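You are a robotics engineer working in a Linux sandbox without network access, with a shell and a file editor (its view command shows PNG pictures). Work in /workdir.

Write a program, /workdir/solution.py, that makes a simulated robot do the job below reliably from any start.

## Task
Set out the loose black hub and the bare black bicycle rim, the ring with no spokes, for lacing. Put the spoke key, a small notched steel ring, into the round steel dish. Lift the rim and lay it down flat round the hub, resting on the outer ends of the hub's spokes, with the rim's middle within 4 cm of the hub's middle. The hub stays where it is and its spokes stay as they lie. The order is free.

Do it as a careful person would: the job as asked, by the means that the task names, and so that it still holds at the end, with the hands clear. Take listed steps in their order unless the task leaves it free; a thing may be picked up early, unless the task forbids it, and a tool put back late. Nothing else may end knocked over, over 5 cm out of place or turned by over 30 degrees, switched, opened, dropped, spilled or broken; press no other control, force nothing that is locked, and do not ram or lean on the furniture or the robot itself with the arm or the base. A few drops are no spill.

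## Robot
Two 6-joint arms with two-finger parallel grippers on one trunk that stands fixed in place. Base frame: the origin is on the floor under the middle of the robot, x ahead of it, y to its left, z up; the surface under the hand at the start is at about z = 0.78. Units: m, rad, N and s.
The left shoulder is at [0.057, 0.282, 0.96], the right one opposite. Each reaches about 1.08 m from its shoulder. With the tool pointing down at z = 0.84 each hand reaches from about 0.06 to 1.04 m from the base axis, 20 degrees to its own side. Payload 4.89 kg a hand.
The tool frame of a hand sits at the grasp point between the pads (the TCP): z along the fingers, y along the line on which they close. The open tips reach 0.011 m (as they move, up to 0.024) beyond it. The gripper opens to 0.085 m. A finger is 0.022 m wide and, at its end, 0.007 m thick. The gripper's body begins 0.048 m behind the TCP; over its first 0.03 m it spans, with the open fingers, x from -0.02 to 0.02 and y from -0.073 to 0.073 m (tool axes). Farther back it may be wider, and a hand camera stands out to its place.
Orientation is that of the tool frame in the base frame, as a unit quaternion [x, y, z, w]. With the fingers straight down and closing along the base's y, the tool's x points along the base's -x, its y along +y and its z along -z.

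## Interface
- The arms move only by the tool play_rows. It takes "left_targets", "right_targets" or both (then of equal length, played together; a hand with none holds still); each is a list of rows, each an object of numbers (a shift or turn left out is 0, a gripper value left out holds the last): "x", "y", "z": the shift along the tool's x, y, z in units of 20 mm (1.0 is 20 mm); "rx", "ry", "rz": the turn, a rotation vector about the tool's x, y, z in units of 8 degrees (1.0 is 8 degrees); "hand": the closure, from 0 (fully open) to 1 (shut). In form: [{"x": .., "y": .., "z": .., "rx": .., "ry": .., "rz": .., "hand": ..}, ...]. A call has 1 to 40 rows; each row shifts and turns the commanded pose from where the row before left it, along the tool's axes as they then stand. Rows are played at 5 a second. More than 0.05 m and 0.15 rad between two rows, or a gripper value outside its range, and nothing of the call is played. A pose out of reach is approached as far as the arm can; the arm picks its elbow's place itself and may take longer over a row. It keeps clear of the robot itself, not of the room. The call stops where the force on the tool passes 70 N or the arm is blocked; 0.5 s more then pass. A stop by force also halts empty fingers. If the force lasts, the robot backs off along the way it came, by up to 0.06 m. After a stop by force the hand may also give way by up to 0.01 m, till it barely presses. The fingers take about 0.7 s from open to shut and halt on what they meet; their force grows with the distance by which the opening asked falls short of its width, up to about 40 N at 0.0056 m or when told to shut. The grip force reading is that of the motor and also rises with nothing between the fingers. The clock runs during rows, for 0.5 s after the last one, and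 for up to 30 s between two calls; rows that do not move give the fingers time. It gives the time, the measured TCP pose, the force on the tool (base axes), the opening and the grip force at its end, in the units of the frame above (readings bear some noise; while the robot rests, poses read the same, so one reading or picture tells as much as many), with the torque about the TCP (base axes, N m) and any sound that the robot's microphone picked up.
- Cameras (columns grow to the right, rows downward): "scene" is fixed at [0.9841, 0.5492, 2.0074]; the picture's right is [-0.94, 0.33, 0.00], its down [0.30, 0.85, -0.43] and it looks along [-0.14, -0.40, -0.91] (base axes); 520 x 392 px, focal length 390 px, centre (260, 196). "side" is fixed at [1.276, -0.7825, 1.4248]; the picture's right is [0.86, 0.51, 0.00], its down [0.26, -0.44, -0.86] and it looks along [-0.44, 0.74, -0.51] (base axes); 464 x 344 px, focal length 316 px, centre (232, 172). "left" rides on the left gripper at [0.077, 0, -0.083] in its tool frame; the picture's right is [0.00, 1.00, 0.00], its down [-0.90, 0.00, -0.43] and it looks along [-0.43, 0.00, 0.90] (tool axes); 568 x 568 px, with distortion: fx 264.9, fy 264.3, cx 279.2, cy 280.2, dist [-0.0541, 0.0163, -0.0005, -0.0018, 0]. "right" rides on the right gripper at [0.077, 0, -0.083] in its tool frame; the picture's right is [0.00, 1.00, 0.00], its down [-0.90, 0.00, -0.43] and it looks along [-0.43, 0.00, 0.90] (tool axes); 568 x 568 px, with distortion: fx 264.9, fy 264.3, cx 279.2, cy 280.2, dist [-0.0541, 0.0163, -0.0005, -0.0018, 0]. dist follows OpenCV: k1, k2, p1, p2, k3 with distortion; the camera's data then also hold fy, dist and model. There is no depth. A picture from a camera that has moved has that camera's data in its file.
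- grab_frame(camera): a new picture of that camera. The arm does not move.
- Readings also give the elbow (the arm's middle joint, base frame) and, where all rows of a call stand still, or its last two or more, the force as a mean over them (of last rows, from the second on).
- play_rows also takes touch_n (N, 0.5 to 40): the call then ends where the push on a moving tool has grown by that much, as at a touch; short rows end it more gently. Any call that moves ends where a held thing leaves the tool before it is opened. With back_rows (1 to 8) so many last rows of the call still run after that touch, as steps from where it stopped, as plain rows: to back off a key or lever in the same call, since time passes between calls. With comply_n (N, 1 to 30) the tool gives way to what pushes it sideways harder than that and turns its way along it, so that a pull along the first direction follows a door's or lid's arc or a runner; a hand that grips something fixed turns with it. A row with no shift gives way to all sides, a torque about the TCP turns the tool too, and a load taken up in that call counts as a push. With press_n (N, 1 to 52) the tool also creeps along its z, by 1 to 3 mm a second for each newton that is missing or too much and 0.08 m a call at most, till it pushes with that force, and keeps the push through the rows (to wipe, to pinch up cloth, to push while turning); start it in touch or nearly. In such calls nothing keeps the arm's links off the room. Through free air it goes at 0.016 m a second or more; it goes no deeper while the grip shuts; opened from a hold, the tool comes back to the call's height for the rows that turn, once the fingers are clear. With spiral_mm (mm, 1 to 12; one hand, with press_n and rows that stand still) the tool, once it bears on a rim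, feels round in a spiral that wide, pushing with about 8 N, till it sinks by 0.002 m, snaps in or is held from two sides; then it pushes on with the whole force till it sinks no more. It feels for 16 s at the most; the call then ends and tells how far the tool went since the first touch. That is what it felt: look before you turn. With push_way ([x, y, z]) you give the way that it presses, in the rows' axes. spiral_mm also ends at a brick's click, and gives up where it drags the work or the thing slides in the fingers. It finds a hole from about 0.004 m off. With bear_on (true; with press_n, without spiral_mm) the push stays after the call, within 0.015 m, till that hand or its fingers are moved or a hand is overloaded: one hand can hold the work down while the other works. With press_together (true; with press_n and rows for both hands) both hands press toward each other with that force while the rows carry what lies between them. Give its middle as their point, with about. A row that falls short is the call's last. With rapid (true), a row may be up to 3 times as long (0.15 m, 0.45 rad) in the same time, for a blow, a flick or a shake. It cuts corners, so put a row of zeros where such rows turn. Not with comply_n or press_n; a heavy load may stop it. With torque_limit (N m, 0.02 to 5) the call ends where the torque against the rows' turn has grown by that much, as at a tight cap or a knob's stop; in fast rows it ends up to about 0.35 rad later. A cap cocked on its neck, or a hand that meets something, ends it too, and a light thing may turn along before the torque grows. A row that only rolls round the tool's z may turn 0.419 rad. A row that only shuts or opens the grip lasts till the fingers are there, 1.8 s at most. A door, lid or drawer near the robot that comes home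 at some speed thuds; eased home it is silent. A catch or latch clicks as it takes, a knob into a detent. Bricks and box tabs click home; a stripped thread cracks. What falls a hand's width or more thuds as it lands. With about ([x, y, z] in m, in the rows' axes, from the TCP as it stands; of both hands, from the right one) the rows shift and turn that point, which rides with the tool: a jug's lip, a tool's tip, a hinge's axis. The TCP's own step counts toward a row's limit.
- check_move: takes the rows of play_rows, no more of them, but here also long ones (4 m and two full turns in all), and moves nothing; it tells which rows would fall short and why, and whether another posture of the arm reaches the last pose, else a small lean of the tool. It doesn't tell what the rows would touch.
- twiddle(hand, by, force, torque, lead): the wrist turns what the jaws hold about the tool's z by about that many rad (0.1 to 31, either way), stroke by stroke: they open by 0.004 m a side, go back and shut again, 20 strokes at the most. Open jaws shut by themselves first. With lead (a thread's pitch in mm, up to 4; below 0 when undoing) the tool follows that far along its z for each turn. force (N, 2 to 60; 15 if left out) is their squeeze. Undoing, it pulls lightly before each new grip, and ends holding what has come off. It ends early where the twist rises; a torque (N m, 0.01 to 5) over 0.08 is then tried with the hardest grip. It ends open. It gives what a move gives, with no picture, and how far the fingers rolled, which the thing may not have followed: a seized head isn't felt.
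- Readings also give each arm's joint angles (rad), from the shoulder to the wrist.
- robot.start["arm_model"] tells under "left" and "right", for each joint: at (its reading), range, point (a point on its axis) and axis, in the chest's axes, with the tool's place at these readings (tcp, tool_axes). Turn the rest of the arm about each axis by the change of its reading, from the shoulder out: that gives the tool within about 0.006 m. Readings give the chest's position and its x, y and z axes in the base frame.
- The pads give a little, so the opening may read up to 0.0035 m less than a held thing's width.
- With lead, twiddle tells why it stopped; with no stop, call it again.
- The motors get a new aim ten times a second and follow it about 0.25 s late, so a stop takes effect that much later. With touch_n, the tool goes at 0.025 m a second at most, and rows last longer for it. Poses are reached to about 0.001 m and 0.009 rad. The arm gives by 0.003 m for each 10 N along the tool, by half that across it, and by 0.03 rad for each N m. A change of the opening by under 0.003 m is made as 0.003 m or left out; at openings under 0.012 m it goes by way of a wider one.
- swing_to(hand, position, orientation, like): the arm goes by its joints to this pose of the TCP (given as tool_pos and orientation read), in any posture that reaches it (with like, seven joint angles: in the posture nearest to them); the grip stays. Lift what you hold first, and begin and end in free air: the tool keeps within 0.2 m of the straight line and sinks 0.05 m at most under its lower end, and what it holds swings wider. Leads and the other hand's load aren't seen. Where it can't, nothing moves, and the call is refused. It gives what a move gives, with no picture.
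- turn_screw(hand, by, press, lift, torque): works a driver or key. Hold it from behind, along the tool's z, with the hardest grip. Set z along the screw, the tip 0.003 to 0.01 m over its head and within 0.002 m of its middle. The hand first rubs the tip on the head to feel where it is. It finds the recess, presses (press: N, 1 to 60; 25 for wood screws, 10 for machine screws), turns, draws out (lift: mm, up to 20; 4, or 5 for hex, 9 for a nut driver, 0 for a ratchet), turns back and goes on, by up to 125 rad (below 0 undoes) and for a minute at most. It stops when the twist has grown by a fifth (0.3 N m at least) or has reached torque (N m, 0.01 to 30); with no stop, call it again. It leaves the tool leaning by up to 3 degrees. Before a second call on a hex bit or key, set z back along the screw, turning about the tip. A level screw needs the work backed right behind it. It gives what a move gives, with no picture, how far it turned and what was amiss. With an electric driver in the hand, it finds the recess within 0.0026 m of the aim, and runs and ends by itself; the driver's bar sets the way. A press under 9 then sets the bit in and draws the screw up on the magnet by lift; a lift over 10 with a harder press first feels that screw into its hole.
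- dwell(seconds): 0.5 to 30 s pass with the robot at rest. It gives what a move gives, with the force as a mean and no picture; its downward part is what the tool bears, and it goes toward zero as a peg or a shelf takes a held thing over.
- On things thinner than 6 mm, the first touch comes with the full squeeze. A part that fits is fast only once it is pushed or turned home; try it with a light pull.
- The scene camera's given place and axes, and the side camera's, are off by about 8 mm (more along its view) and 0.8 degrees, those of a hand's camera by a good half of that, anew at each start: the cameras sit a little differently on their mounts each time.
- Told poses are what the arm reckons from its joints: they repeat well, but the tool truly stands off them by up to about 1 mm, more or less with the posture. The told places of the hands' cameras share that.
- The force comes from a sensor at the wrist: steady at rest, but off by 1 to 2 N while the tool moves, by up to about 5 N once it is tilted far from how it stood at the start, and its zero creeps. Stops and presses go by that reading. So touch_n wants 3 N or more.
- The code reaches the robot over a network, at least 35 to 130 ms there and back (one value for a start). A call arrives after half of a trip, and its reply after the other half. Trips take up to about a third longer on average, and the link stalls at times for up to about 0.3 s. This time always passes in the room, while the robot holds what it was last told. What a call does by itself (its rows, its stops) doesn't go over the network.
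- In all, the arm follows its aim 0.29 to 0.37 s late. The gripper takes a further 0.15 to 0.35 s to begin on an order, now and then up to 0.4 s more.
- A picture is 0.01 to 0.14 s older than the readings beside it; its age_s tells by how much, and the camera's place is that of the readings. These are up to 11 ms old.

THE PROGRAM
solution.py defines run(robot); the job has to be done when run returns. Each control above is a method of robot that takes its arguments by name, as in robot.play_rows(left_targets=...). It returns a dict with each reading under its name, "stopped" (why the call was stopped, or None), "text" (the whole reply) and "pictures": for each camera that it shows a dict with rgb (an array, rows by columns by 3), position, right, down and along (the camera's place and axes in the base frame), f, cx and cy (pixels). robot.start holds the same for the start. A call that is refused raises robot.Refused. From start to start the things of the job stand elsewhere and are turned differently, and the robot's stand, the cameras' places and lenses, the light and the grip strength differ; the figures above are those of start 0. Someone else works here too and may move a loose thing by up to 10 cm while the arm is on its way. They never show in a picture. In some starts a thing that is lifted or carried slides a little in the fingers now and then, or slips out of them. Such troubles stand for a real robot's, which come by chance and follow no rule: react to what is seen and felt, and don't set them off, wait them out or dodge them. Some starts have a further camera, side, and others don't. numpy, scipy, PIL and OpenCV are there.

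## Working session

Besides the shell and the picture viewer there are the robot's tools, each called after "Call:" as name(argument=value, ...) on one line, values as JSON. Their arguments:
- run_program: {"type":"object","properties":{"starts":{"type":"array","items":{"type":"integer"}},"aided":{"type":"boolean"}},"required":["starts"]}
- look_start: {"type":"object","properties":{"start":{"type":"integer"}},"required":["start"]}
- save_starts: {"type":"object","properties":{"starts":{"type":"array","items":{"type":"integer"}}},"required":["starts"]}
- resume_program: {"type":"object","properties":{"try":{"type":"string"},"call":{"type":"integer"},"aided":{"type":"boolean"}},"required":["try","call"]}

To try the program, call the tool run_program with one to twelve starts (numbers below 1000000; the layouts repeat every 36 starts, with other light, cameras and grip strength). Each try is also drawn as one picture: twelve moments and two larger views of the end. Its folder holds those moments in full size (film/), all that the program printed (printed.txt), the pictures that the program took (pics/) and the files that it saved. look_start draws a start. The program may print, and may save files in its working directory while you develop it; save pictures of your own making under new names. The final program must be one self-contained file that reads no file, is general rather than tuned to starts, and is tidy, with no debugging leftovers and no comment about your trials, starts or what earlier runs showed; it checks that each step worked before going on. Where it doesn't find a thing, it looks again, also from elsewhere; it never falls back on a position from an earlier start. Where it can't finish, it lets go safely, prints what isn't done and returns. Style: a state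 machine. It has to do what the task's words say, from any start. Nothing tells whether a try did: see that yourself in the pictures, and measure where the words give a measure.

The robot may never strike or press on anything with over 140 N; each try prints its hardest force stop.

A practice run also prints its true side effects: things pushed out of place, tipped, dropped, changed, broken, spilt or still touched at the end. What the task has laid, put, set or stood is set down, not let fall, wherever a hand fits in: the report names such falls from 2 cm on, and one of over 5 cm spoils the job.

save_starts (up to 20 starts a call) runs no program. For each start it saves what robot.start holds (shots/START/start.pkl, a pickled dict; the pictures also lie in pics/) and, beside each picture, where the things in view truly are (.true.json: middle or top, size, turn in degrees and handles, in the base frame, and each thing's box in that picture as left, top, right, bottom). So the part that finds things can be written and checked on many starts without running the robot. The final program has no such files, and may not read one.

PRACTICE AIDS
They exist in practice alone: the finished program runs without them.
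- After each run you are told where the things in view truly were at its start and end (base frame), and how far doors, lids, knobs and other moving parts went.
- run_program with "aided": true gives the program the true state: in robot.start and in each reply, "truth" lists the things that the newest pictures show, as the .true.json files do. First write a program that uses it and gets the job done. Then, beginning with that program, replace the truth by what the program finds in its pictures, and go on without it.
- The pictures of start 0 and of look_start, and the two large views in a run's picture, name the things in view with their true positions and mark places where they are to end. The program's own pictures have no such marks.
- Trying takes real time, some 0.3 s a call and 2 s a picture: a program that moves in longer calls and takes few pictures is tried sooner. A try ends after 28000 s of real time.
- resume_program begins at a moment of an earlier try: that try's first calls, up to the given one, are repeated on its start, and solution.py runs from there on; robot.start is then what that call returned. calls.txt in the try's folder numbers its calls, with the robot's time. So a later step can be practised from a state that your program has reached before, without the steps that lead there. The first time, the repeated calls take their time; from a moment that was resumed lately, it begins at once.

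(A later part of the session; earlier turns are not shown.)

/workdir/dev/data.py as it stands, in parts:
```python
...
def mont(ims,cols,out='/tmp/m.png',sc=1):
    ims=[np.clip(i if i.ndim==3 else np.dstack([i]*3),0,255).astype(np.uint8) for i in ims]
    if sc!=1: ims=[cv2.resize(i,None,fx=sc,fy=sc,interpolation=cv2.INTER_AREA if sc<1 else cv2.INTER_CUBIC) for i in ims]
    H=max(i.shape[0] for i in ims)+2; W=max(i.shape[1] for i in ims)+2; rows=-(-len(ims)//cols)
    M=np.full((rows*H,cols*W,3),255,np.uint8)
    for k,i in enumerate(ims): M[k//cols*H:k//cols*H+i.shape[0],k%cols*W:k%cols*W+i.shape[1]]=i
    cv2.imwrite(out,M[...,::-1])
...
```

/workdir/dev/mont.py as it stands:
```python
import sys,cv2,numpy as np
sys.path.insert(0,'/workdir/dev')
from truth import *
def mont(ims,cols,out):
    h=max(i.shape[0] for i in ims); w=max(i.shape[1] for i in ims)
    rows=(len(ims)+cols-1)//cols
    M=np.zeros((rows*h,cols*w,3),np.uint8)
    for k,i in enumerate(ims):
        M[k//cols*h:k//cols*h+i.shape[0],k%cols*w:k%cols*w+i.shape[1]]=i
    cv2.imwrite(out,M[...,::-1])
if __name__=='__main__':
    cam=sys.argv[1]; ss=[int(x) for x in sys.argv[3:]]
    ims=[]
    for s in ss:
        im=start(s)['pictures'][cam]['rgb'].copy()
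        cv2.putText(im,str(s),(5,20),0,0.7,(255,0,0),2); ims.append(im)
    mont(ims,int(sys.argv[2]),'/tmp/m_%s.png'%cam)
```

Call:
run_program(starts=[70,106,142,178,50,86,122,48,84,120])

```text
start 70: the program ran to its end; ended at 248 s after 127 calls; force stops 0; side effects: none; picture: runs/021_start70/film.png
truly, at the start (base frame, m): spoke key middle [0.526, 0.031, 0.784], turned 94.0 degrees; steel parts dish middle [0.389, -0.191, 0.801], turned -42.0 degrees; bicycle rim middle [1.046, 0.246, 0.799], turned -87.0 degrees; spoked rear hub middle [0.637, 0.29, 0.812], turned -90.0 degrees; reflector bag middle [0.632, -0.214, 0.811], turned -90.0 degrees; spoke middle [0.559, 0.166, 0.812], turned to -100.3 degrees (shut -132.0, open 132.0); spoke middle [0.546, 0.422, 0.805], turned to 61.5 degrees (shut -132.0, open 132.0); spoke middle [0.622, 0.429, 0.809], turned to 80.3 degrees (shut -132.0, open 132.0); spoke middle [0.569, 0.148, 0.809], turned to -58.8 degrees (shut -132.0, open 132.0); spoke middle [0.622, 0.151, 0.809], turned to -80.5 degrees (shut -132.0, open 132.0); spoke middle [0.561, 0.437, 0.798], turned to 17.8 degrees (shut -132.0, open 132.0); spoke middle [0.653, 0.433, 0.808], turned to 69.9 degrees (shut -132.0, open 132.0); spoke middle [0.619, 0.442, 0.804], turned to 38.1 degrees (shut -132.0, open 132.0); spoke middle [0.653, 0.155, 0.809], turned to -90.7 degrees (shut -132.0, open 132.0); spoke middle [0.611, 0.424, 0.787], turned to -89.2 degrees (shut -132.0, open 132.0); spoke middle [0.616, 0.445, 0.796], turned to -5.2 degrees (shut -132.0, open 132.0)
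truly, at the end (base frame, m): spoke key middle [0.396, -0.185, 0.798], turned 89.0 degrees; steel parts dish middle [0.389, -0.191, 0.801], turned -42.0 degrees; bicycle rim middle [0.638, 0.291, 0.802], turned -84.0 degrees; spoked rear hub middle [0.637, 0.29, 0.813], turned -90.0 degrees; rear axle nut middle [0.37, -0.39, 0.784], turned -90.0 degrees; front axle nut middle [0.38, -0.425, 0.784], turned -90.0 degrees; reflector bag middle [0.632, -0.214, 0.811], turned -90.0 degrees; spanner middle [0.43, -0.5, 0.784], turned -8.0 degrees; spoke middle [0.545, 0.422, 0.805], turned to 61.6 degrees (shut -132.0, open 132.0); spoke middle [0.561, 0.437, 0.799], turned to 17.9 degrees (shut -132.0, open 132.0); spoke middle [0.581, 0.441, 0.791], turned to -25.7 degrees (shut -132.0, open 132.0); spoke middle [0.619, 0.442, 0.804], turned to 38.2 degrees (shut -132.0, open 132.0); spoke middle [0.617, 0.446, 0.797], turned to -5.0 degrees (shut -132.0, open 132.0); spoke middle [0.622, 0.429, 0.809], turned to 80.4 degrees (shut -132.0, open 132.0); spoke middle [0.601, 0.432, 0.788], turned to -68.8 degrees (shut -132.0, open 132.0); spoke middle [0.614, 0.438, 0.79], turned to -47.9 degrees (shut -132.0, open 132.0)
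truly, parts that move: spoke turns from -132 (shut) to 132 (open) degrees: -100.3 at the start, -100.3 to -100.3 on the way, -100.3 at the end; spoke turns from -132 (shut) to 132 (open) degrees: 61.5 at the start, 61.5 to 61.6 on the way, 61.6 at the end; spoke turns from -132 (shut) to 132 (open) degrees: 80.3 at the start, 80.3 to 80.4 on the way, 80.4 at the end; spoke turns from -132 (shut) to 132 (open) degrees: -58.8 at the start, -58.8 to -58.8 on the way, -58.8 at the end; spoke turns from -132 (shut) to 132 (open) degrees: -80.5 at the start, -80.5 to -80.5 on the way, -80.5 at the end; spoke turns from -132 (shut) to 132 (open) degrees: 17.8 at the start, 17.4 to 17.9 on the way, 17.9 at the end; spoke turns from -132 (shut) to 132 (open) degrees: 69.9 at the start, 69.9 to 69.9 on the way, 69.9 at the end; spoke turns from -132 (shut) to 132 (open) degrees: 38.1 at the start, 38.1 to 38.2 on the way, 38.2 at the end
At 76 s: the rim slipped out of a hand.
At 110 s: the rim slipped out of a hand.
At 144 s: the rim slipped out of a hand.
At 179 s: the rim slipped out of a hand.
Done: the key is in the dish and the rim lies 3 mm off the middle of the hub.

start 106: the program ran to its end; ended at 104 s after 63 calls; force stops 0; side effects: none; picture: runs/021_start106/film.png
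truly, at the start (base frame, m): spoke key middle [0.526, 0.031, 0.784], turned 94.0 degrees; steel parts dish middle [0.389, -0.191, 0.801], turned -42.0 degrees; bicycle rim middle [1.046, 0.246, 0.799], turned -87.0 degrees; spoked rear hub middle [0.637, 0.29, 0.812], turned -90.0 degrees; spoke middle [0.622, 0.429, 0.809], turned to 80.3 degrees (shut -132.0, open 132.0); spoke middle [0.653, 0.433, 0.808], turned to 69.9 degrees (shut -132.0, open 132.0); spoke middle [0.619, 0.442, 0.804], turned to 38.1 degrees (shut -132.0, open 132.0); spoke middle [0.546, 0.422, 0.805], turned to 61.5 degrees (shut -132.0, open 132.0); spoke middle [0.561, 0.438, 0.798], turned to 17.8 degrees (shut -132.0, open 132.0); spoke middle [0.657, 0.444, 0.802], turned to 27.4 degrees (shut -132.0, open 132.0); spoke middle [0.616, 0.446, 0.796], turned to -5.2 degrees (shut -132.0, open 132.0); spoke middle [0.581, 0.441, 0.791], turned to -25.8 degrees (shut -132.0, open 132.0); spoke middle [0.614, 0.438, 0.79], turned to -48.0 degrees (shut -132.0, open 132.0); spoke middle [0.601, 0.432, 0.788], turned to -68.9 degrees (shut -132.0, open 132.0); spoke middle [0.611, 0.424, 0.787], turned to -89.2 degrees (shut -132.0, open 132.0); spoke middle [0.66, 0.445, 0.794], turned to -16.0 degrees (shut -132.0, open 132.0)
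truly, at the end (base frame, m): spoke key middle [0.396, -0.186, 0.798], turned 88.0 degrees; steel parts dish middle [0.389, -0.191, 0.801], turned -42.0 degrees; bicycle rim middle [0.637, 0.29, 0.802], turned -87.0 degrees; spoked rear hub middle [0.637, 0.29, 0.813], turned -90.0 degrees; rear axle nut middle [0.37, -0.39, 0.784], turned -90.0 degrees; front axle nut middle [0.38, -0.425, 0.784], turned -90.0 degrees; reflector bag middle [0.633, -0.214, 0.811], turned -90.0 degrees; spanner middle [0.43, -0.5, 0.784], turned -8.0 degrees; spoke middle [0.546, 0.423, 0.805], turned to 60.8 degrees (shut -132.0, open 132.0); spoke middle [0.561, 0.438, 0.798], turned to 17.1 degrees (shut -132.0, open 132.0); spoke middle [0.581, 0.441, 0.791], turned to -26.5 degrees (shut -132.0, open 132.0); spoke middle [0.619, 0.442, 0.804], turned to 37.5 degrees (shut -132.0, open 132.0); spoke middle [0.616, 0.446, 0.797], turned to -5.8 degrees (shut -132.0, open 132.0); spoke middle [0.622, 0.43, 0.809], turned to 79.7 degrees (shut -132.0, open 132.0); spoke middle [0.601, 0.432, 0.788], turned to -69.5 degrees (shut -132.0, open 132.0); spoke middle [0.614, 0.438, 0.79], turned to -48.7 degrees (shut -132.0, open 132.0)
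truly, parts that move: spoke turns from -132 (shut) to 132 (open) degrees: 80.3 at the start, 80.3 to 80.3 on the way, 80.3 at the end; spoke turns from -132 (shut) to 132 (open) degrees: 69.9 at the start, 69.9 to 69.9 on the way, 69.9 at the end; spoke turns from -132 (shut) to 132 (open) degrees: 38.1 at the start, 37.5 to 38.1 on the way, 37.5 at the end; spoke turns from -132 (shut) to 132 (open) degrees: 61.5 at the start, 61.5 to 61.5 on the way, 61.5 at the end; spoke turns from -132 (shut) to 132 (open) degrees: 17.8 at the start, 17.8 to 17.8 on the way, 17.8 at the end; spoke turns from -132 (shut) to 132 (open) degrees: 27.4 at the start, 27.4 to 27.4 on the way, 27.4 at the end; spoke turns from -132 (shut) to 132 (open) degrees: -5.2 at the start, -5.2 to -5.2 on the way, -5.2 at the end; spoke turns from -132 (shut) to 132 (open) degrees: -25.8 at the start, -26.5 to -25.8 on the way, -26.5 at the end
Done: the key is in the dish and the rim lies 1 mm off the middle of the hub.

start 142: the program ran to its end; ended at 259 s after 169 calls; force stops 0; side effects: spoke was changed; picture: runs/021_start142/film.png
truly, at the start (base frame, m): spoke key middle [0.526, 0.031, 0.784], turned 94.0 degrees; steel parts dish middle [0.389, -0.191, 0.801], turned -42.0 degrees; bicycle rim middle [1.046, 0.246, 0.799], turned -87.0 degrees; spoked rear hub middle [0.637, 0.29, 0.812], turned -90.0 degrees; spoke middle [0.559, 0.166, 0.812], turned to -100.3 degrees (shut -132.0, open 132.0); reflector bag middle [0.633, -0.214, 0.811], turned -90.0 degrees; spoke middle [0.569, 0.148, 0.809], turned to -58.8 degrees (shut -132.0, open 132.0); spoke middle [0.622, 0.151, 0.809], turned to -80.5 degrees (shut -132.0, open 132.0); spoke middle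 [0.579, 0.138, 0.798], turned to -17.7 degrees (shut -132.0, open 132.0); spoke middle [0.653, 0.155, 0.809], turned to -90.7 degrees (shut -132.0, open 132.0); spoke middle [0.546, 0.422, 0.805], turned to 61.5 degrees (shut -132.0, open 132.0); spoke middle [0.618, 0.138, 0.804], turned to -38.3 degrees (shut -132.0, open 132.0); spoke middle [0.589, 0.138, 0.791], turned to 25.8 degrees (shut -132.0, open 132.0); spoke middle [0.614, 0.134, 0.796], turned to 5.0 degrees (shut -132.0, open 132.0); spoke middle [0.602, 0.148, 0.788], turned to 68.7 degrees (shut -132.0, open 132.0); spoke middle [0.656, 0.141, 0.806], turned to -49.0 degrees (shut -132.0, open 132.0)
truly, at the end (base frame, m): spoke key middle [0.389, -0.097, 0.8], turned -4.0 degrees; steel parts dish middle [0.389, -0.191, 0.801], turned -42.0 degrees; bicycle rim middle [0.638, 0.298, 0.802], turned -87.0 degrees; spoked rear hub middle [0.637, 0.294, 0.813], turned -91.0 degrees; rear axle nut middle [0.37, -0.39, 0.784], turned -90.0 degrees; front axle nut middle [0.38, -0.425, 0.784], turned -90.0 degrees; reflector bag middle [0.633, -0.214, 0.811], turned -90.0 degrees; spanner middle [0.43, -0.5, 0.784], turned -8.0 degrees; spoke middle [0.544, 0.429, 0.804], turned to 53.1 degrees (shut -132.0, open 132.0); spoke middle [0.56, 0.442, 0.797], turned to 9.1 degrees (shut -132.0, open 132.0); spoke middle [0.581, 0.444, 0.79], turned to -34.5 degrees (shut -132.0, open 132.0); spoke middle [0.619, 0.448, 0.803], turned to 29.4 degrees (shut -132.0, open 132.0); spoke middle [0.622, 0.437, 0.809], turned to 71.9 degrees (shut -132.0, open 132.0); spoke middle [0.617, 0.45, 0.795], turned to -13.9 degrees (shut -132.0, open 132.0); spoke middle [0.601, 0.433, 0.788], turned to -77.2 degrees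 (shut -132.0, open 132.0); spoke middle [0.614, 0.44, 0.789], turned to -56.5 degrees (shut -132.0, open 132.0)
truly, parts that move: spoke turns from -132 (shut) to 132 (open) degrees: -100.3 at the start, -100.3 to -100.3 on the way, -100.3 at the end; spoke turns from -132 (shut) to 132 (open) degrees: -58.8 at the start, -58.8 to -58.8 on the way, -58.8 at the end; spoke turns from -132 (shut) to 132 (open) degrees: -80.5 at the start, -80.5 to -80.5 on the way, -80.5 at the end; spoke turns from -132 (shut) to 132 (open) degrees: -17.7 at the start, -17.9 to -17.7 on the way, -17.9 at the end; spoke turns from -132 (shut) to 132 (open) degrees: -90.7 at the start, -90.7 to -90.7 on the way, -90.7 at the end; spoke turns from -132 (shut) to 132 (open) degrees: 61.5 at the start, 61.5 to 61.5 on the way, 61.5 at the end; spoke turns from -132 (shut) to 132 (open) degrees: -38.3 at the start, -38.3 to -38.3 on the way, -38.3 at the end; spoke turns from -132 (shut) to 132 (open) degrees: 25.8 at the start, 25.6 to 25.8 on the way, 25.6 at the end
At 42 s: the key slipped out of the fingers.
At 53 s: the key is no longer under the hand.
At 75 s: the key slipped out of the fingers.
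At 94 s: the key slipped out of the fingers.
At 113 s: the key slipped out of the fingers.
Not done: the spoke key was not seen in the dish.

start 178: the program ran to its end; ended at 112 s after 63 calls; force stops 0; side effects: none; picture: runs/021_start178/film.png
truly, at the start (base frame, m): spoke key middle [0.526, 0.031, 0.784], turned 94.0 degrees; steel parts dish middle [0.389, -0.191, 0.801], turned -42.0 degrees; bicycle rim middle [1.046, 0.246, 0.799], turned -87.0 degrees; spoked rear hub middle [0.637, 0.29, 0.812], turned -90.0 degrees; spoke middle [0.559, 0.166, 0.812], turned to -100.3 degrees (shut -132.0, open 132.0); spoke middle [0.546, 0.422, 0.805], turned to 61.5 degrees (shut -132.0, open 132.0); spoke middle [0.569, 0.148, 0.809], turned to -58.8 degrees (shut -132.0, open 132.0); spoke middle [0.622, 0.429, 0.809], turned to 80.3 degrees (shut -132.0, open 132.0); spoke middle [0.561, 0.438, 0.798], turned to 17.8 degrees (shut -132.0, open 132.0); spoke middle [0.622, 0.151, 0.809], turned to -80.5 degrees (shut -132.0, open 132.0); spoke middle [0.619, 0.442, 0.804], turned to 38.1 degrees (shut -132.0, open 132.0); spoke middle [0.653, 0.433, 0.808], turned to 69.9 degrees (shut -132.0, open 132.0); spoke middle [0.653, 0.155, 0.809], turned to -90.7 degrees (shut -132.0, open 132.0); spoke middle [0.579, 0.138, 0.798], turned to -17.7 degrees (shut -132.0, open 132.0); spoke middle [0.581, 0.441, 0.791], turned to -25.8 degrees (shut -132.0, open 132.0); spoke middle [0.611, 0.424, 0.787], turned to -89.2 degrees (shut -132.0, open 132.0)
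truly, at the end (base frame, m): spoke key middle [0.395, -0.186, 0.798], turned 93.0 degrees; steel parts dish middle [0.389, -0.191, 0.801], turned -42.0 degrees; bicycle rim middle [0.637, 0.29, 0.802], turned -87.0 degrees; spoked rear hub middle [0.637, 0.29, 0.813], turned -90.0 degrees; rear axle nut middle [0.37, -0.39, 0.784], turned -90.0 degrees; front axle nut middle [0.38, -0.425, 0.784], turned -90.0 degrees; reflector bag middle [0.633, -0.214, 0.811], turned -90.0 degrees; spanner middle [0.43, -0.5, 0.784], turned -8.0 degrees; spoke middle [0.546, 0.423, 0.805], turned to 60.8 degrees (shut -132.0, open 132.0); spoke middle [0.561, 0.438, 0.798], turned to 17.1 degrees (shut -132.0, open 132.0); spoke middle [0.581, 0.441, 0.791], turned to -26.5 degrees (shut -132.0, open 132.0); spoke middle [0.619, 0.442, 0.804], turned to 37.5 degrees (shut -132.0, open 132.0); spoke middle [0.616, 0.446, 0.797], turned to -5.8 degrees (shut -132.0, open 132.0); spoke middle [0.622, 0.43, 0.809], turned to 79.7 degrees (shut -132.0, open 132.0); spoke middle [0.601, 0.432, 0.788], turned to -69.5 degrees (shut -132.0, open 132.0); spoke middle [0.614, 0.438, 0.79], turned to -48.7 degrees (shut -132.0, open 132.0)
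truly, parts that move: spoke turns from -132 (shut) to 132 (open) degrees: -100.3 at the start, -100.3 to -100.3 on the way, -100.3 at the end; spoke turns from -132 (shut) to 132 (open) degrees: 61.5 at the start, 61.5 to 61.5 on the way, 61.5 at the end; spoke turns from -132 (shut) to 132 (open) degrees: -58.8 at the start, -58.8 to -58.8 on the way, -58.8 at the end; spoke turns from -132 (shut) to 132 (open) degrees: 80.3 at the start, 80.3 to 80.3 on the way, 80.3 at the end; spoke turns from -132 (shut) to 132 (open) degrees: 17.8 at the start, 17.8 to 17.8 on the way, 17.8 at the end; spoke turns from -132 (shut) to 132 (open) degrees: -80.5 at the start, -80.5 to -80.5 on the way, -80.5 at the end; spoke turns from -132 (shut) to 132 (open) degrees: 38.1 at the start, 37.4 to 38.1 on the way, 37.5 at the end; spoke turns from -132 (shut) to 132 (open) degrees: 69.9 at the start, 69.9 to 69.9 on the way, 69.9 at the end
Done: the key is in the dish and the rim lies 2 mm off the middle of the hub.

start 50: the program ran to its end; ended at 119 s after 67 calls; force stops 0; side effects: none; picture: runs/021_start50/film.png
truly, at the start (base frame, m): spoke key middle [0.554, 0.076, 0.784], turned 104.0 degrees; steel parts dish middle [0.481, -0.077, 0.801], turned 62.0 degrees; bicycle rim middle [1.096, 0.246, 0.799], turned -87.0 degrees; spoked rear hub middle [0.687, 0.29, 0.812], turned -90.0 degrees; spoke middle [0.672, 0.429, 0.809], turned to 80.3 degrees (shut -132.0, open 132.0); spoke middle [0.703, 0.433, 0.808], turned to 69.9 degrees (shut -132.0, open 132.0); spoke middle [0.669, 0.442, 0.804], turned to 38.1 degrees (shut -132.0, open 132.0); spoke middle [0.596, 0.422, 0.805], turned to 61.4 degrees (shut -132.0, open 132.0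); spoke middle [0.707, 0.444, 0.802], turned to 27.3 degrees (shut -132.0, open 132.0); spoke middle [0.666, 0.445, 0.796], turned to -5.2 degrees (shut -132.0, open 132.0); spoke middle [0.611, 0.437, 0.798], turned to 17.8 degrees (shut -132.0, open 132.0); spoke middle [0.781, 0.41, 0.809], turned to 91.8 degrees (shut -132.0, open 132.0); spoke middle [0.661, 0.424, 0.787], turned to -89.2 degrees (shut -132.0, open 132.0); spoke middle [0.664, 0.438, 0.79], turned to -48.1 degrees (shut -132.0, open 132.0); spoke middle [0.651, 0.431, 0.788], turned to -68.9 degrees (shut -132.0, open 132.0); spoke middle [0.764, 0.432, 0.806], turned to 49.3 degrees (shut -132.0, open 132.0)
truly, at the end (base frame, m): spoke key middle [0.478, -0.082, 0.798], turned 103.0 degrees; steel parts dish middle [0.477, -0.083, 0.801], turned 62.0 degrees; bicycle rim middle [0.688, 0.29, 0.802], turned -82.0 degrees; spoked rear hub middle [0.687, 0.29, 0.813], turned -90.0 degrees; rear axle nut middle [0.42, -0.39, 0.784], turned -90.0 degrees; front axle nut middle [0.43, -0.425, 0.784], turned -90.0 degrees; spanner middle [0.48, -0.5, 0.784], turned -8.0 degrees; reflector bag middle [0.682, -0.214, 0.811], turned -90.0 degrees; spoke middle [0.596, 0.422, 0.805], turned to 61.3 degrees (shut -132.0, open 132.0); spoke middle [0.611, 0.438, 0.799], turned to 17.6 degrees (shut -132.0, open 132.0); spoke middle [0.632, 0.441, 0.791], turned to -26.1 degrees (shut -132.0, open 132.0); spoke middle [0.669, 0.442, 0.804], turned to 37.9 degrees (shut -132.0, open 132.0); sponge middle [0.42, -0.62, 0.796]; spoke middle [0.666, 0.446, 0.797], turned to -5.4 degrees (shut -132.0, open 132.0); spoke middle [0.672, 0.429, 0.809], turned to 80.1 degrees (shut -132.0, open 132.0); spoke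 middle [0.651, 0.432, 0.788], turned to -69.1 degrees (shut -132.0, open 132.0)
truly, parts that move: spoke turns from -132 (shut) to 132 (open) degrees: 80.3 at the start, 80.3 to 80.3 on the way, 80.3 at the end; spoke turns from -132 (shut) to 132 (open) degrees: 69.9 at the start, 69.9 to 69.9 on the way, 69.9 at the end; spoke turns from -132 (shut) to 132 (open) degrees: 38.1 at the start, 38.1 to 38.1 on the way, 38.1 at the end; spoke turns from -132 (shut) to 132 (open) degrees: 61.4 at the start, 61.4 to 61.4 on the way, 61.4 at the end; spoke turns from -132 (shut) to 132 (open) degrees: 27.3 at the start, 27.3 to 27.3 on the way, 27.3 at the end; spoke turns from -132 (shut) to 132 (open) degrees: -5.2 at the start, -5.4 to -5.2 on the way, -5.4 at the end; spoke turns from -132 (shut) to 132 (open) degrees: 17.8 at the start, 17.6 to 17.8 on the way, 17.6 at the end; spoke turns from -132 (shut) to 132 (open) degrees: 91.8 at the start, 91.8 to 91.8 on the way, 91.8 at the end
Done: the key is in the dish and the rim lies 3 mm off the middle of the hub.

start 86: the program ran to its end; ended at 130 s after 80 calls; force stops 0; side effects: none; picture: runs/021_start86/film.png
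truly, at the start (base frame, m): spoke key middle [0.554, 0.076, 0.784], turned 104.0 degrees; steel parts dish middle [0.481, -0.077, 0.801], turned 62.0 degrees; bicycle rim middle [1.096, 0.246, 0.799], turned -87.0 degrees; spoked rear hub middle [0.687, 0.29, 0.812], turned -90.0 degrees; reflector bag middle [0.682, -0.214, 0.811], turned -90.0 degrees; spoke middle [0.596, 0.422, 0.805], turned to 61.4 degrees (shut -132.0, open 132.0); spoke middle [0.611, 0.437, 0.798], turned to 17.8 degrees (shut -132.0, open 132.0); spoke middle [0.672, 0.429, 0.809], turned to 80.3 degrees (shut -132.0, open 132.0); spoke middle [0.669, 0.442, 0.804], turned to 38.1 degrees (shut -132.0, open 132.0); spoke middle [0.632, 0.441, 0.791], turned to -25.9 degrees (shut -132.0, open 132.0); spoke middle [0.666, 0.445, 0.796], turned to -5.2 degrees (shut -132.0, open 132.0); spoke middle [0.651, 0.431, 0.788], turned to -68.9 degrees (shut -132.0, open 132.0); spoke middle [0.703, 0.433, 0.808], turned to 69.9 degrees (shut -132.0, open 132.0); spoke middle [0.664, 0.438, 0.79], turned to -48.1 degrees (shut -132.0, open 132.0); spoke middle [0.661, 0.424, 0.787], turned to -89.2 degrees (shut -132.0, open 132.0); spoke middle [0.707, 0.444, 0.802], turned to 27.3 degrees (shut -132.0, open 132.0)
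truly, at the end (base frame, m): spoke key middle [0.478, -0.083, 0.798], turned 102.0 degrees; steel parts dish middle [0.477, -0.083, 0.801], turned 62.0 degrees; bicycle rim middle [0.688, 0.29, 0.802], turned -82.0 degrees; spoked rear hub middle [0.687, 0.29, 0.813], turned -90.0 degrees; rear axle nut middle [0.42, -0.39, 0.784], turned -90.0 degrees; front axle nut middle [0.43, -0.425, 0.784], turned -90.0 degrees; spanner middle [0.48, -0.5, 0.784], turned -8.0 degrees; reflector bag middle [0.682, -0.214, 0.811], turned -90.0 degrees; spoke middle [0.596, 0.422, 0.805], turned to 61.4 degrees (shut -132.0, open 132.0); spoke middle [0.611, 0.438, 0.799], turned to 17.7 degrees (shut -132.0, open 132.0); spoke middle [0.632, 0.441, 0.791], turned to -25.9 degrees (shut -132.0, open 132.0); spoke middle [0.669, 0.442, 0.804], turned to 38.0 degrees (shut -132.0, open 132.0); sponge middle [0.42, -0.62, 0.796]; spoke middle [0.666, 0.445, 0.797], turned to -5.3 degrees (shut -132.0, open 132.0); spoke middle [0.672, 0.429, 0.809], turned to 80.2 degrees (shut -132.0, open 132.0); spoke middle [0.651, 0.432, 0.788], turned to -69.0 degrees (shut -132.0, open 132.0)
truly, parts that move: spoke turns from -132 (shut) to 132 (open) degrees: 61.4 at the start, 61.4 to 61.4 on the way, 61.4 at the end; spoke turns from -132 (shut) to 132 (open) degrees: 17.8 at the start, 17.7 to 17.8 on the way, 17.7 at the end; spoke turns from -132 (shut) to 132 (open) degrees: 80.3 at the start, 80.3 to 80.3 on the way, 80.3 at the end; spoke turns from -132 (shut) to 132 (open) degrees: 38.1 at the start, 38.1 to 38.1 on the way, 38.1 at the end; spoke turns from -132 (shut) to 132 (open) degrees: -25.9 at the start, -26 to -25.9 on the way, -25.9 at the end; spoke turns from -132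 (shut) to 132 (open) degrees: -5.2 at the start, -5.3 to -5.2 on the way, -5.3 at the end; spoke turns from -132 (shut) to 132 (open) degrees: -68.9 at the start, -69 to -68.9 on the way, -69 at the end; spoke turns from -132 (shut) to 132 (open) degrees: 69.9 at the start, 69.9 to 69.9 on the way, 69.9 at the end
At 46 s: the key slipped out of the fingers.
Done: the key is in the dish and the rim lies 1 mm off the middle of the hub.

start 122: the program ran to its end; ended at 121 s after 70 calls; force stops 0; side effects: none; picture: runs/021_start122/film.png
truly, at the start (base frame, m): spoke key middle [0.554, 0.076, 0.784], turned 104.0 degrees; steel parts dish middle [0.481, -0.077, 0.801], turned 62.0 degrees; bicycle rim middle [1.096, 0.246, 0.799], turned -87.0 degrees; spoked rear hub middle [0.687, 0.29, 0.812], turned -90.0 degrees; reflector bag middle [0.682, -0.214, 0.811], turned -90.0 degrees; spoke middle [0.672, 0.429, 0.809], turned to 80.3 degrees (shut -132.0, open 132.0); spoke middle [0.669, 0.442, 0.804], turned to 38.1 degrees (shut -132.0, open 132.0); spoke middle [0.703, 0.433, 0.808], turned to 69.9 degrees (shut -132.0, open 132.0); spoke middle [0.596, 0.422, 0.805], turned to 61.4 degrees (shut -132.0, open 132.0); spoke middle [0.611, 0.437, 0.798], turned to 17.8 degrees (shut -132.0, open 132.0); spoke middle [0.666, 0.445, 0.796], turned to -5.2 degrees (shut -132.0, open 132.0); spoke middle [0.707, 0.444, 0.802], turned to 27.3 degrees (shut -132.0, open 132.0); spoke middle [0.632, 0.441, 0.791], turned to -25.9 degrees (shut -132.0, open 132.0); spoke middle [0.664, 0.438, 0.79], turned to -48.1 degrees (shut -132.0, open 132.0); spoke middle [0.71, 0.445, 0.794], turned to -16.0 degrees (shut -132.0, open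 132.0); spoke middle [0.651, 0.431, 0.788], turned to -68.9 degrees (shut -132.0, open 132.0)
truly, at the end (base frame, m): spoke key middle [0.48, -0.077, 0.798], turned 90.0 degrees; steel parts dish middle [0.481, -0.077, 0.801], turned 62.0 degrees; bicycle rim middle [0.69, 0.292, 0.802], turned -80.0 degrees; spoked rear hub middle [0.687, 0.29, 0.813], turned -90.0 degrees; rear axle nut middle [0.42, -0.39, 0.784], turned -90.0 degrees; front axle nut middle [0.43, -0.425, 0.784], turned -90.0 degrees; spanner middle [0.48, -0.5, 0.784], turned -8.0 degrees; reflector bag middle [0.682, -0.214, 0.811], turned -90.0 degrees; spoke middle [0.596, 0.422, 0.805], turned to 61.4 degrees (shut -132.0, open 132.0); spoke middle [0.611, 0.438, 0.799], turned to 17.7 degrees (shut -132.0, open 132.0); spoke middle [0.632, 0.441, 0.791], turned to -25.9 degrees (shut -132.0, open 132.0); spoke middle [0.669, 0.442, 0.804], turned to 38.1 degrees (shut -132.0, open 132.0); sponge middle [0.42, -0.62, 0.796]; spoke middle [0.666, 0.445, 0.797], turned to -5.2 degrees (shut -132.0, open 132.0); spoke middle [0.672, 0.429, 0.809], turned to 80.2 degrees (shut -132.0, open 132.0); spoke middle [0.651, 0.431, 0.788], turned to -69.0 degrees (shut -132.0, open 132.0)
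truly, parts that move: spoke turns from -132 (shut) to 132 (open) degrees: 80.3 at the start, 80.3 to 80.3 on the way, 80.3 at the end; spoke turns from -132 (shut) to 132 (open) degrees: 38.1 at the start, 38.1 to 38.1 on the way, 38.1 at the end; spoke turns from -132 (shut) to 132 (open) degrees: 69.9 at the start, 69.9 to 69.9 on the way, 69.9 at the end; spoke turns from -132 (shut) to 132 (open) degrees: 61.4 at the start, 61.4 to 61.4 on the way, 61.4 at the end; spoke turns from -132 (shut) to 132 (open) degrees: 17.8 at the start, 17.7 to 17.8 on the way, 17.7 at the end; spoke turns from -132 (shut) to 132 (open) degrees: -5.2 at the start, -5.2 to -5.2 on the way, -5.2 at the end; spoke turns from -132 (shut) to 132 (open) degrees: 27.3 at the start, 27.3 to 27.3 on the way, 27.3 at the end; spoke turns from -132 (shut) to 132 (open) degrees: -25.9 at the start, -25.9 to -25.9 on the way, -25.9 at the end
At 50 s: the key slipped out of the fingers.
Done: the key is in the dish and the rim lies 5 mm off the middle of the hub.

start 48: the program ran to its end; ended at 122 s after 76 calls; force stops 0; side effects: none; picture: runs/021_start48/film.png
truly, at the start (base frame, m): spoke key middle [0.55, 0.186, 0.784], turned -107.0 degrees; steel parts dish middle [0.387, -0.177, 0.801], turned 39.0 degrees; bicycle rim middle [1.046, 0.246, 0.799], turned -87.0 degrees; spoked rear hub middle [0.637, 0.29, 0.812], turned -90.0 degrees; spoke middle [0.622, 0.429, 0.809], turned to 80.2 degrees (shut -132.0, open 132.0); spoke middle [0.653, 0.433, 0.808], turned to 69.9 degrees (shut -132.0, open 132.0); spoke middle [0.619, 0.442, 0.804], turned to 38.1 degrees (shut -132.0, open 132.0); spoke middle [0.546, 0.422, 0.805], turned to 61.4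 degrees (shut -132.0, open 132.0); spoke middle [0.657, 0.444, 0.802], turned to 27.3 degrees (shut -132.0, open 132.0); spoke middle [0.561, 0.438, 0.798], turned to 17.8 degrees (shut -132.0, open 132.0); spoke middle [0.616, 0.446, 0.796], turned to -5.2 degrees (shut -132.0, open 132.0); spoke middle [0.611, 0.424, 0.787], turned to -89.2 degrees (shut -132.0, open 132.0); spoke middle [0.614, 0.438, 0.79], turned to -48.1 degrees (shut -132.0, open 132.0); spoke middle [0.601, 0.432, 0.788], turned to -68.9 degrees (shut -132.0, open 132.0); spoke middle [0.581, 0.441, 0.791], turned to -25.9 degrees (shut -132.0, open 132.0); spoke middle [0.66, 0.445, 0.794], turned to -16.0 degrees (shut -132.0, open 132.0)
truly, at the end (base frame, m): spoke key middle [0.387, -0.176, 0.798], turned -105.0 degrees; steel parts dish middle [0.387, -0.177, 0.801], turned 39.0 degrees; bicycle rim middle [0.636, 0.291, 0.802], turned -87.0 degrees; spoked rear hub middle [0.637, 0.29, 0.813], turned -90.0 degrees; rear axle nut middle [0.37, -0.39, 0.784], turned -90.0 degrees; front axle nut middle [0.38, -0.425, 0.784], turned -90.0 degrees; reflector bag middle [0.633, -0.214, 0.811], turned -90.0 degrees; spanner middle [0.43, -0.5, 0.784], turned -8.0 degrees; spoke middle [0.546, 0.422, 0.805], turned to 61.4 degrees (shut -132.0, open 132.0); spoke middle [0.561, 0.438, 0.799], turned to 17.8 degrees (shut -132.0, open 132.0); spoke middle [0.581, 0.441, 0.791], turned to -25.9 degrees (shut -132.0, open 132.0); spoke middle [0.619, 0.442, 0.804], turned to 38.1 degrees (shut -132.0, open 132.0); spoke middle [0.616, 0.446, 0.797], turned to -5.2 degrees (shut -132.0, open 132.0); spoke middle [0.622, 0.429, 0.809], turned to 80.3 degrees (shut -132.0, open 132.0); spoke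 middle [0.601, 0.432, 0.788], turned to -68.9 degrees (shut -132.0, open 132.0); spoke middle [0.614, 0.438, 0.79], turned to -48.1 degrees (shut -132.0, open 132.0)
truly, parts that move: spoke turns from -132 (shut) to 132 (open) degrees: 80.2 at the start, 80.2 to 80.2 on the way, 80.2 at the end; spoke turns from -132 (shut) to 132 (open) degrees: 69.9 at the start, 69.9 to 69.9 on the way, 69.9 at the end; spoke turns from -132 (shut) to 132 (open) degrees: 38.1 at the start, 38.1 to 38.1 on the way, 38.1 at the end; spoke turns from -132 (shut) to 132 (open) degrees: 61.4 at the start, 61.4 to 61.4 on the way, 61.4 at the end; spoke turns from -132 (shut) to 132 (open) degrees: 27.3 at the start, 27.3 to 27.3 on the way, 27.3 at the end; spoke turns from -132 (shut) to 132 (open) degrees: 17.8 at the start, 17.8 to 17.8 on the way, 17.8 at the end; spoke turns from -132 (shut) to 132 (open) degrees: -5.2 at the start, -5.2 to -5.2 on the way, -5.2 at the end; spoke turns from -132 (shut) to 132 (open) degrees: -89.2 at the start, -89.2 to -89.2 on the way, -89.2 at the end
At 36 s: the key is no longer under the hand.
Done: the key is in the dish and the rim lies 2 mm off the middle of the hub.

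start 84: the program ran to its end; ended at 126 s after 76 calls; force stops 0; side effects: none; picture: runs/021_start84/film.png
truly, at the start (base frame, m): spoke key middle [0.55, 0.186, 0.784], turned -107.0 degrees; steel parts dish middle [0.387, -0.177, 0.801], turned 39.0 degrees; bicycle rim middle [1.046, 0.246, 0.799], turned -87.0 degrees; spoked rear hub middle [0.637, 0.29, 0.812], turned -90.0 degrees; spoke middle [0.622, 0.429, 0.809], turned to 80.2 degrees (shut -132.0, open 132.0); spoke middle [0.619, 0.442, 0.804], turned to 38.1 degrees (shut -132.0, open 132.0); spoke middle [0.546, 0.422, 0.805], turned to 61.4 degrees (shut -132.0, open 132.0); spoke middle [0.561, 0.437, 0.798], turned to 17.8 degrees (shut -132.0, open 132.0); spoke middle [0.653, 0.433, 0.808], turned to 69.9 degrees (shut -132.0, open 132.0); spoke middle [0.616, 0.445, 0.796], turned to -5.2 degrees (shut -132.0, open 132.0); spoke middle [0.657, 0.444, 0.802], turned to 27.3 degrees (shut -132.0, open 132.0); spoke middle [0.582, 0.441, 0.791], turned to -25.9 degrees (shut -132.0, open 132.0); spoke middle [0.614, 0.438, 0.79], turned to -48.1 degrees (shut -132.0, open 132.0); spoke middle [0.601, 0.431, 0.788], turned to -68.9 degrees (shut -132.0, open 132.0); spoke middle [0.66, 0.445, 0.794], turned to -16.0 degrees (shut -132.0, open 132.0); spoke middle [0.611, 0.424, 0.787], turned to -89.2 degrees (shut -132.0, open 132.0)
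truly, at the end (base frame, m): spoke key middle [0.379, -0.177, 0.798], turned -101.0 degrees; steel parts dish middle [0.387, -0.177, 0.801], turned 39.0 degrees; bicycle rim middle [0.639, 0.288, 0.802], turned -87.0 degrees; spoked rear hub middle [0.637, 0.29, 0.813], turned -90.0 degrees; rear axle nut middle [0.37, -0.39, 0.784], turned -90.0 degrees; front axle nut middle [0.38, -0.425, 0.784], turned -90.0 degrees; reflector bag middle [0.632, -0.214, 0.811], turned -90.0 degrees; spanner middle [0.43, -0.5, 0.784], turned -8.0 degrees; spoke middle [0.546, 0.422, 0.805], turned to 61.5 degrees (shut -132.0, open 132.0); spoke middle [0.561, 0.438, 0.799], turned to 17.8 degrees (shut -132.0, open 132.0); spoke middle [0.582, 0.441, 0.791], turned to -25.9 degrees (shut -132.0, open 132.0); spoke middle [0.619, 0.442, 0.804], turned to 38.1 degrees (shut -132.0, open 132.0); spoke middle [0.616, 0.445, 0.797], turned to -5.2 degrees (shut -132.0, open 132.0); spoke middle [0.622, 0.429, 0.809], turned to 80.3 degrees (shut -132.0, open 132.0); spoke middle [0.601, 0.431, 0.788], turned to -68.9 degrees (shut -132.0, open 132.0); spoke middle [0.614, 0.438, 0.79], turned to -48.1 degrees (shut -132.0, open 132.0)
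truly, parts that move: spoke turns from -132 (shut) to 132 (open) degrees: 80.2 at the start, 80.2 to 80.2 on the way, 80.2 at the end; spoke turns from -132 (shut) to 132 (open) degrees: 38.1 at the start, 38.1 to 38.1 on the way, 38.1 at the end; spoke turns from -132 (shut) to 132 (open) degrees: 61.4 at the start, 61.4 to 61.4 on the way, 61.4 at the end; spoke turns from -132 (shut) to 132 (open) degrees: 17.8 at the start, 17.8 to 17.8 on the way, 17.8 at the end; spoke turns from -132 (shut) to 132 (open) degrees: 69.9 at the start, 69.9 to 69.9 on the way, 69.9 at the end; spoke turns from -132 (shut) to 132 (open) degrees: -5.2 at the start, -5.2 to -5.2 on the way, -5.2 at the end; spoke turns from -132 (shut) to 132 (open) degrees: 27.3 at the start, 27.3 to 27.3 on the way, 27.3 at the end; spoke turns from -132 (shut) to 132 (open) degrees: -25.9 at the start, -25.9 to -25.9 on the way, -25.9 at the end
At 37 s: the key is no longer under the hand.
Done: the key is in the dish and the rim lies 3 mm off the middle of the hub.

start 120: the program ran to its end; ended at 114 s after 68 calls; force stops 0; side effects: none; picture: runs/021_start120/film.png
truly, at the start (base frame, m): spoke key middle [0.55, 0.186, 0.784], turned -107.0 degrees; steel parts dish middle [0.387, -0.177, 0.801], turned 39.0 degrees; bicycle rim middle [1.046, 0.246, 0.799], turned -87.0 degrees; spoked rear hub middle [0.637, 0.29, 0.812], turned -90.0 degrees; spoke middle [0.546, 0.422, 0.805], turned to 61.4 degrees (shut -132.0, open 132.0); spoke middle [0.561, 0.438, 0.798], turned to 17.8 degrees (shut -132.0, open 132.0); spoke middle [0.622, 0.429, 0.809], turned to 80.2 degrees (shut -132.0, open 132.0); spoke middle [0.581, 0.441, 0.791], turned to -25.9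 degrees (shut -132.0, open 132.0); spoke middle [0.619, 0.442, 0.804], turned to 38.1 degrees (shut -132.0, open 132.0); spoke middle [0.616, 0.446, 0.796], turned to -5.2 degrees (shut -132.0, open 132.0); spoke middle [0.601, 0.432, 0.788], turned to -68.9 degrees (shut -132.0, open 132.0); spoke middle [0.611, 0.424, 0.787], turned to -89.2 degrees (shut -132.0, open 132.0); spoke middle [0.614, 0.438, 0.79], turned to -48.1 degrees (shut -132.0, open 132.0); spoke middle [0.653, 0.433, 0.808], turned to 69.9 degrees (shut -132.0, open 132.0); spoke middle [0.657, 0.444, 0.802], turned to 27.3 degrees (shut -132.0, open 132.0); spoke middle [0.66, 0.445, 0.794], turned to -16.0 degrees (shut -132.0, open 132.0)
truly, at the end (base frame, m): spoke key middle [0.394, -0.178, 0.798], turned -106.0 degrees; steel parts dish middle [0.387, -0.177, 0.801], turned 39.0 degrees; bicycle rim middle [0.637, 0.29, 0.802], turned -87.0 degrees; spoked rear hub middle [0.637, 0.29, 0.813], turned -90.0 degrees; rear axle nut middle [0.37, -0.39, 0.784], turned -90.0 degrees; front axle nut middle [0.38, -0.425, 0.784], turned -90.0 degrees; reflector bag middle [0.633, -0.214, 0.811], turned -90.0 degrees; spanner middle [0.43, -0.5, 0.784], turned -8.0 degrees; spoke middle [0.546, 0.422, 0.805], turned to 61.8 degrees (shut -132.0, open 132.0); spoke middle [0.561, 0.437, 0.799], turned to 18.1 degrees (shut -132.0, open 132.0); spoke middle [0.581, 0.441, 0.791], turned to -25.6 degrees (shut -132.0, open 132.0); spoke middle [0.619, 0.442, 0.804], turned to 38.4 degrees (shut -132.0, open 132.0); spoke middle [0.616, 0.445, 0.797], turned to -4.9 degrees (shut -132.0, open 132.0); spoke middle [0.622, 0.429, 0.809], turned to 80.6 degrees (shut -132.0, open 132.0); spoke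 middle [0.601, 0.432, 0.788], turned to -68.6 degrees (shut -132.0, open 132.0); spoke middle [0.614, 0.438, 0.79], turned to -47.8 degrees (shut -132.0, open 132.0)
truly, parts that move: spoke turns from -132 (shut) to 132 (open) degrees: 61.4 at the start, 61.4 to 61.4 on the way, 61.4 at the end; spoke turns from -132 (shut) to 132 (open) degrees: 17.8 at the start, 17.8 to 18.1 on the way, 18.1 at the end; spoke turns from -132 (shut) to 132 (open) degrees: 80.2 at the start, 80.2 to 80.2 on the way, 80.2 at the end; spoke turns from -132 (shut) to 132 (open) degrees: -25.9 at the start, -25.9 to -25.9 on the way, -25.9 at the end; spoke turns from -132 (shut) to 132 (open) degrees: 38.1 at the start, 38.1 to 38.1 on the way, 38.1 at the end; spoke turns from -132 (shut) to 132 (open) degrees: -5.2 at the start, -5.2 to -5.2 on the way, -5.2 at the end; spoke turns from -132 (shut) to 132 (open) degrees: -68.9 at the start, -68.9 to -68.6 on the way, -68.6 at the end; spoke turns from -132 (shut) to 132 (open) degrees: -89.2 at the start, -89.2 to -89.2 on the way, -89.2 at the end
Done: the key is in the dish and the rim lies 1 mm off the middle of the hub.
```

```bash
cd /workdir
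ls runs/021_start142/pics | grep right.png | tr '\n' ' '; cat runs/021_start142/calls.txt | awk '$1>20 && $1<90 {printf "%s:%s:%s ", $1,$2,substr($4,1,1)}'; cat dev/m2.py | head -20
```

```text
000_right.png 003_right.png 006_right.png 010_right.png 013_right.png 021_right.png 023_right.png 026_right.png 028_right.png 032_right.png 042_right.png 044_right.png 048_right.png 053_right.png 055_right.png 057_right.png 061_right.png 071_right.png 073_right.png 077_right.png 087_right.png 090_right.png 093_right.png 103_right.png 105_right.png 108_right.png 110_right.png 112_right.png 115_right.png 117_right.png 120_right.png 122_right.png 124_right.png 127_right.png 129_right.png 131_right.png 133_right.png 136_right.png 138_right.png 147_right.png 170_right.png 172_right.png 174_right.png 176_right.png 179_right.png 181_right.png 183_right.png 185_right.png 188_right.png 190_right.png 192_right.png 194_right.png 196_right.png 199_right.png 21:26.6:p 22:26.7:g 23:28.4:p 24:28.4:g 25:31.4:p 26:34.1:p 27:34.1:g 28:37.2:p 29:38.1:p 30:40.2:p 31:42.4:p 32:44.2:p 33:45.3:p 34:47.1:p 35:47.2:g 36:49.1:p 37:49.2:g 38:50.7:p 39:53.4:p 40:53.4:g 41:54.5:p 42:55.6:p 43:57.3:p 44:57.4:g 45:59.0:p 46:59.1:g 47:60.6:p 48:60.7:g 49:62.2:p 50:64.9:p 51:64.9:g 52:68.1:p 53:69.0:p 54:70.6:p 55:75.1:p 56:77.0:p 57:78.1:p 58:79.5:p 59:79.6:g 60:81.5:p 61:81.6:g 62:83.3:p 63:86.0:p 64:86.1:g 65:89.2:p 66:90.1:p 67:92.4:p 68:94.2:p 69:96.1:p 70:97.2:p 71:98.7:p 72:98.8:g 73:100.7:p 74:100.7:g 75:102.3:p 76:105.0:p 77:105.1:g 78:108.1:p 79:109.0:p 80:110.7:p 81:113.2:p 82:114.9:p 83:116.0:p 84:117.5:p 85:117.5:g 86:118.8:p 87:118.9:g 88:121.5:p 89:121.6:g import sys,cv2,numpy as np
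sys.path.insert(0,'/workdir/dev')
from mont import mont
cols=int(sys.argv[1]); sc=float(sys.argv[2])
ims=[]
for f in sys.argv[3:]:
    im=cv2.imread(f)[...,::-1].copy()
    if sc!=1: im=cv2.resize(im,None,fx=sc,fy=sc,interpolation=cv2.INTER_AREA if sc<1 else cv2.INTER_CUBIC)
    cv2.putText(im,f.split('/')[-1][:-4],(5,15),0,0.5,(255,0,0),1); ims.append(im)
mont(ims,cols,'/tmp/m.png')
```

```bash
cd /workdir && python3 - <<'E'
import sys; sys.path.insert(0,'dev')
from data import *
ims=[]
for n in (28,32,42,44,48,57,61,87,103,105,108,110):
    im=cv2.imread('runs/021_start142/pics/%03d_right.png'%n)[...,::-1][90:450,100:460].copy()
    cv2.putText(im,str(n),(5,15),0,0.5,(255,0,0),1); ims.append(im)
mont(ims,4)
E
```

```text
(no output)
```

View /tmp/m.png

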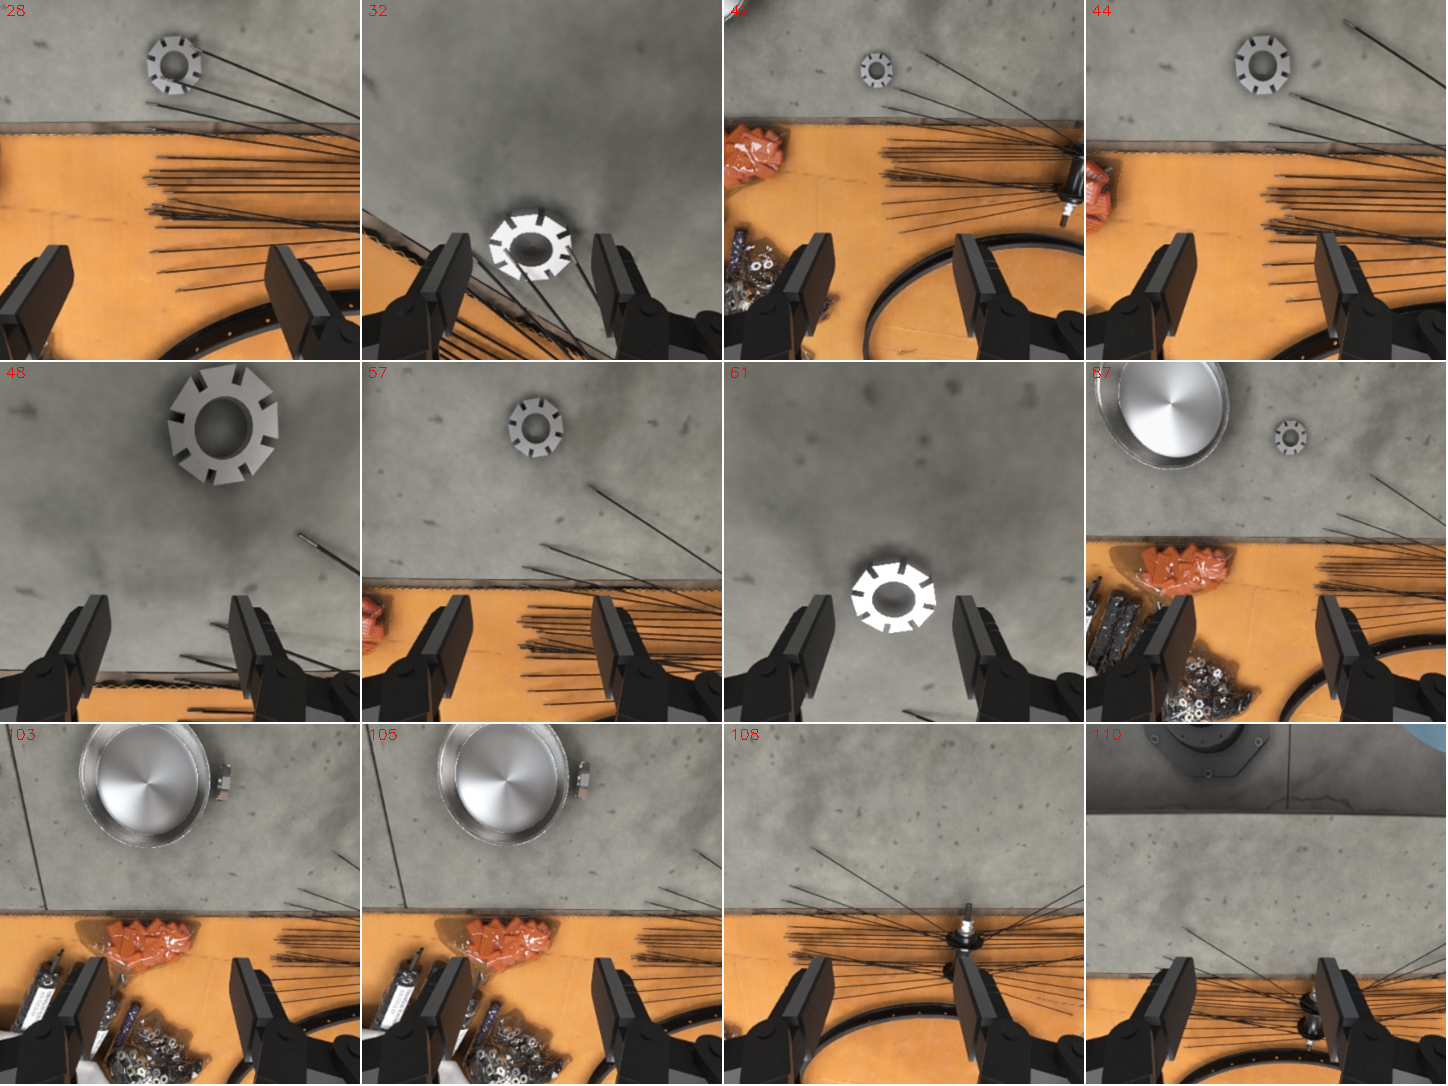

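```bash
cd /workdir
cat dev/exp_head.py; ls dev; cat runs/021_start142/pics/028_right.json
```

```text
def run(robot):
    H=Hands(robot)
    def show(tag):
        f=robot.grab_frame(camera='right')
        sp=[x for x in f['truth'] if x['name']=='spoke' and x['centre'][1]<.29]
        sp.sort(key=lambda x:x['centre'][0])
        k=[x for x in f['truth'] if 'key' in x['name']]
        print(tag,H.reading['time_s'],H.reading['right_opening'],H.reading['right_ft_force'],[(x['centre'],x['now']) for x in sp[:3]],k and k[0]['centre'])
    def dwell(s): H.reading=robot.dwell(seconds=s)
base.py
base2.py
build.py
chk.py
clean.py
clean_v1.py
clean_v2.py
clean_v3.py
data.py
exp1.py
exp2.py
exp_head.py
fr.py
ik.py
ik2.py
m2.py
mont.py
src_v1
summ.py
trace.py
truth.py
wrap.py
{"position": [0.527, 0.03, 1.0102], "right": [0.0035, 1.0, 0.0016], "down": [0.904, -0.0039, 0.4275], "along": [0.4275, -0.0001, -0.904], "f": 264.9, "cx": 279.2, "cy": 280.2, "fy": 264.3, "dist": [-0.0541, 0.0163, -0.0005, -0.0018, 0], "model": "radial", "age_s": 0.105}
```

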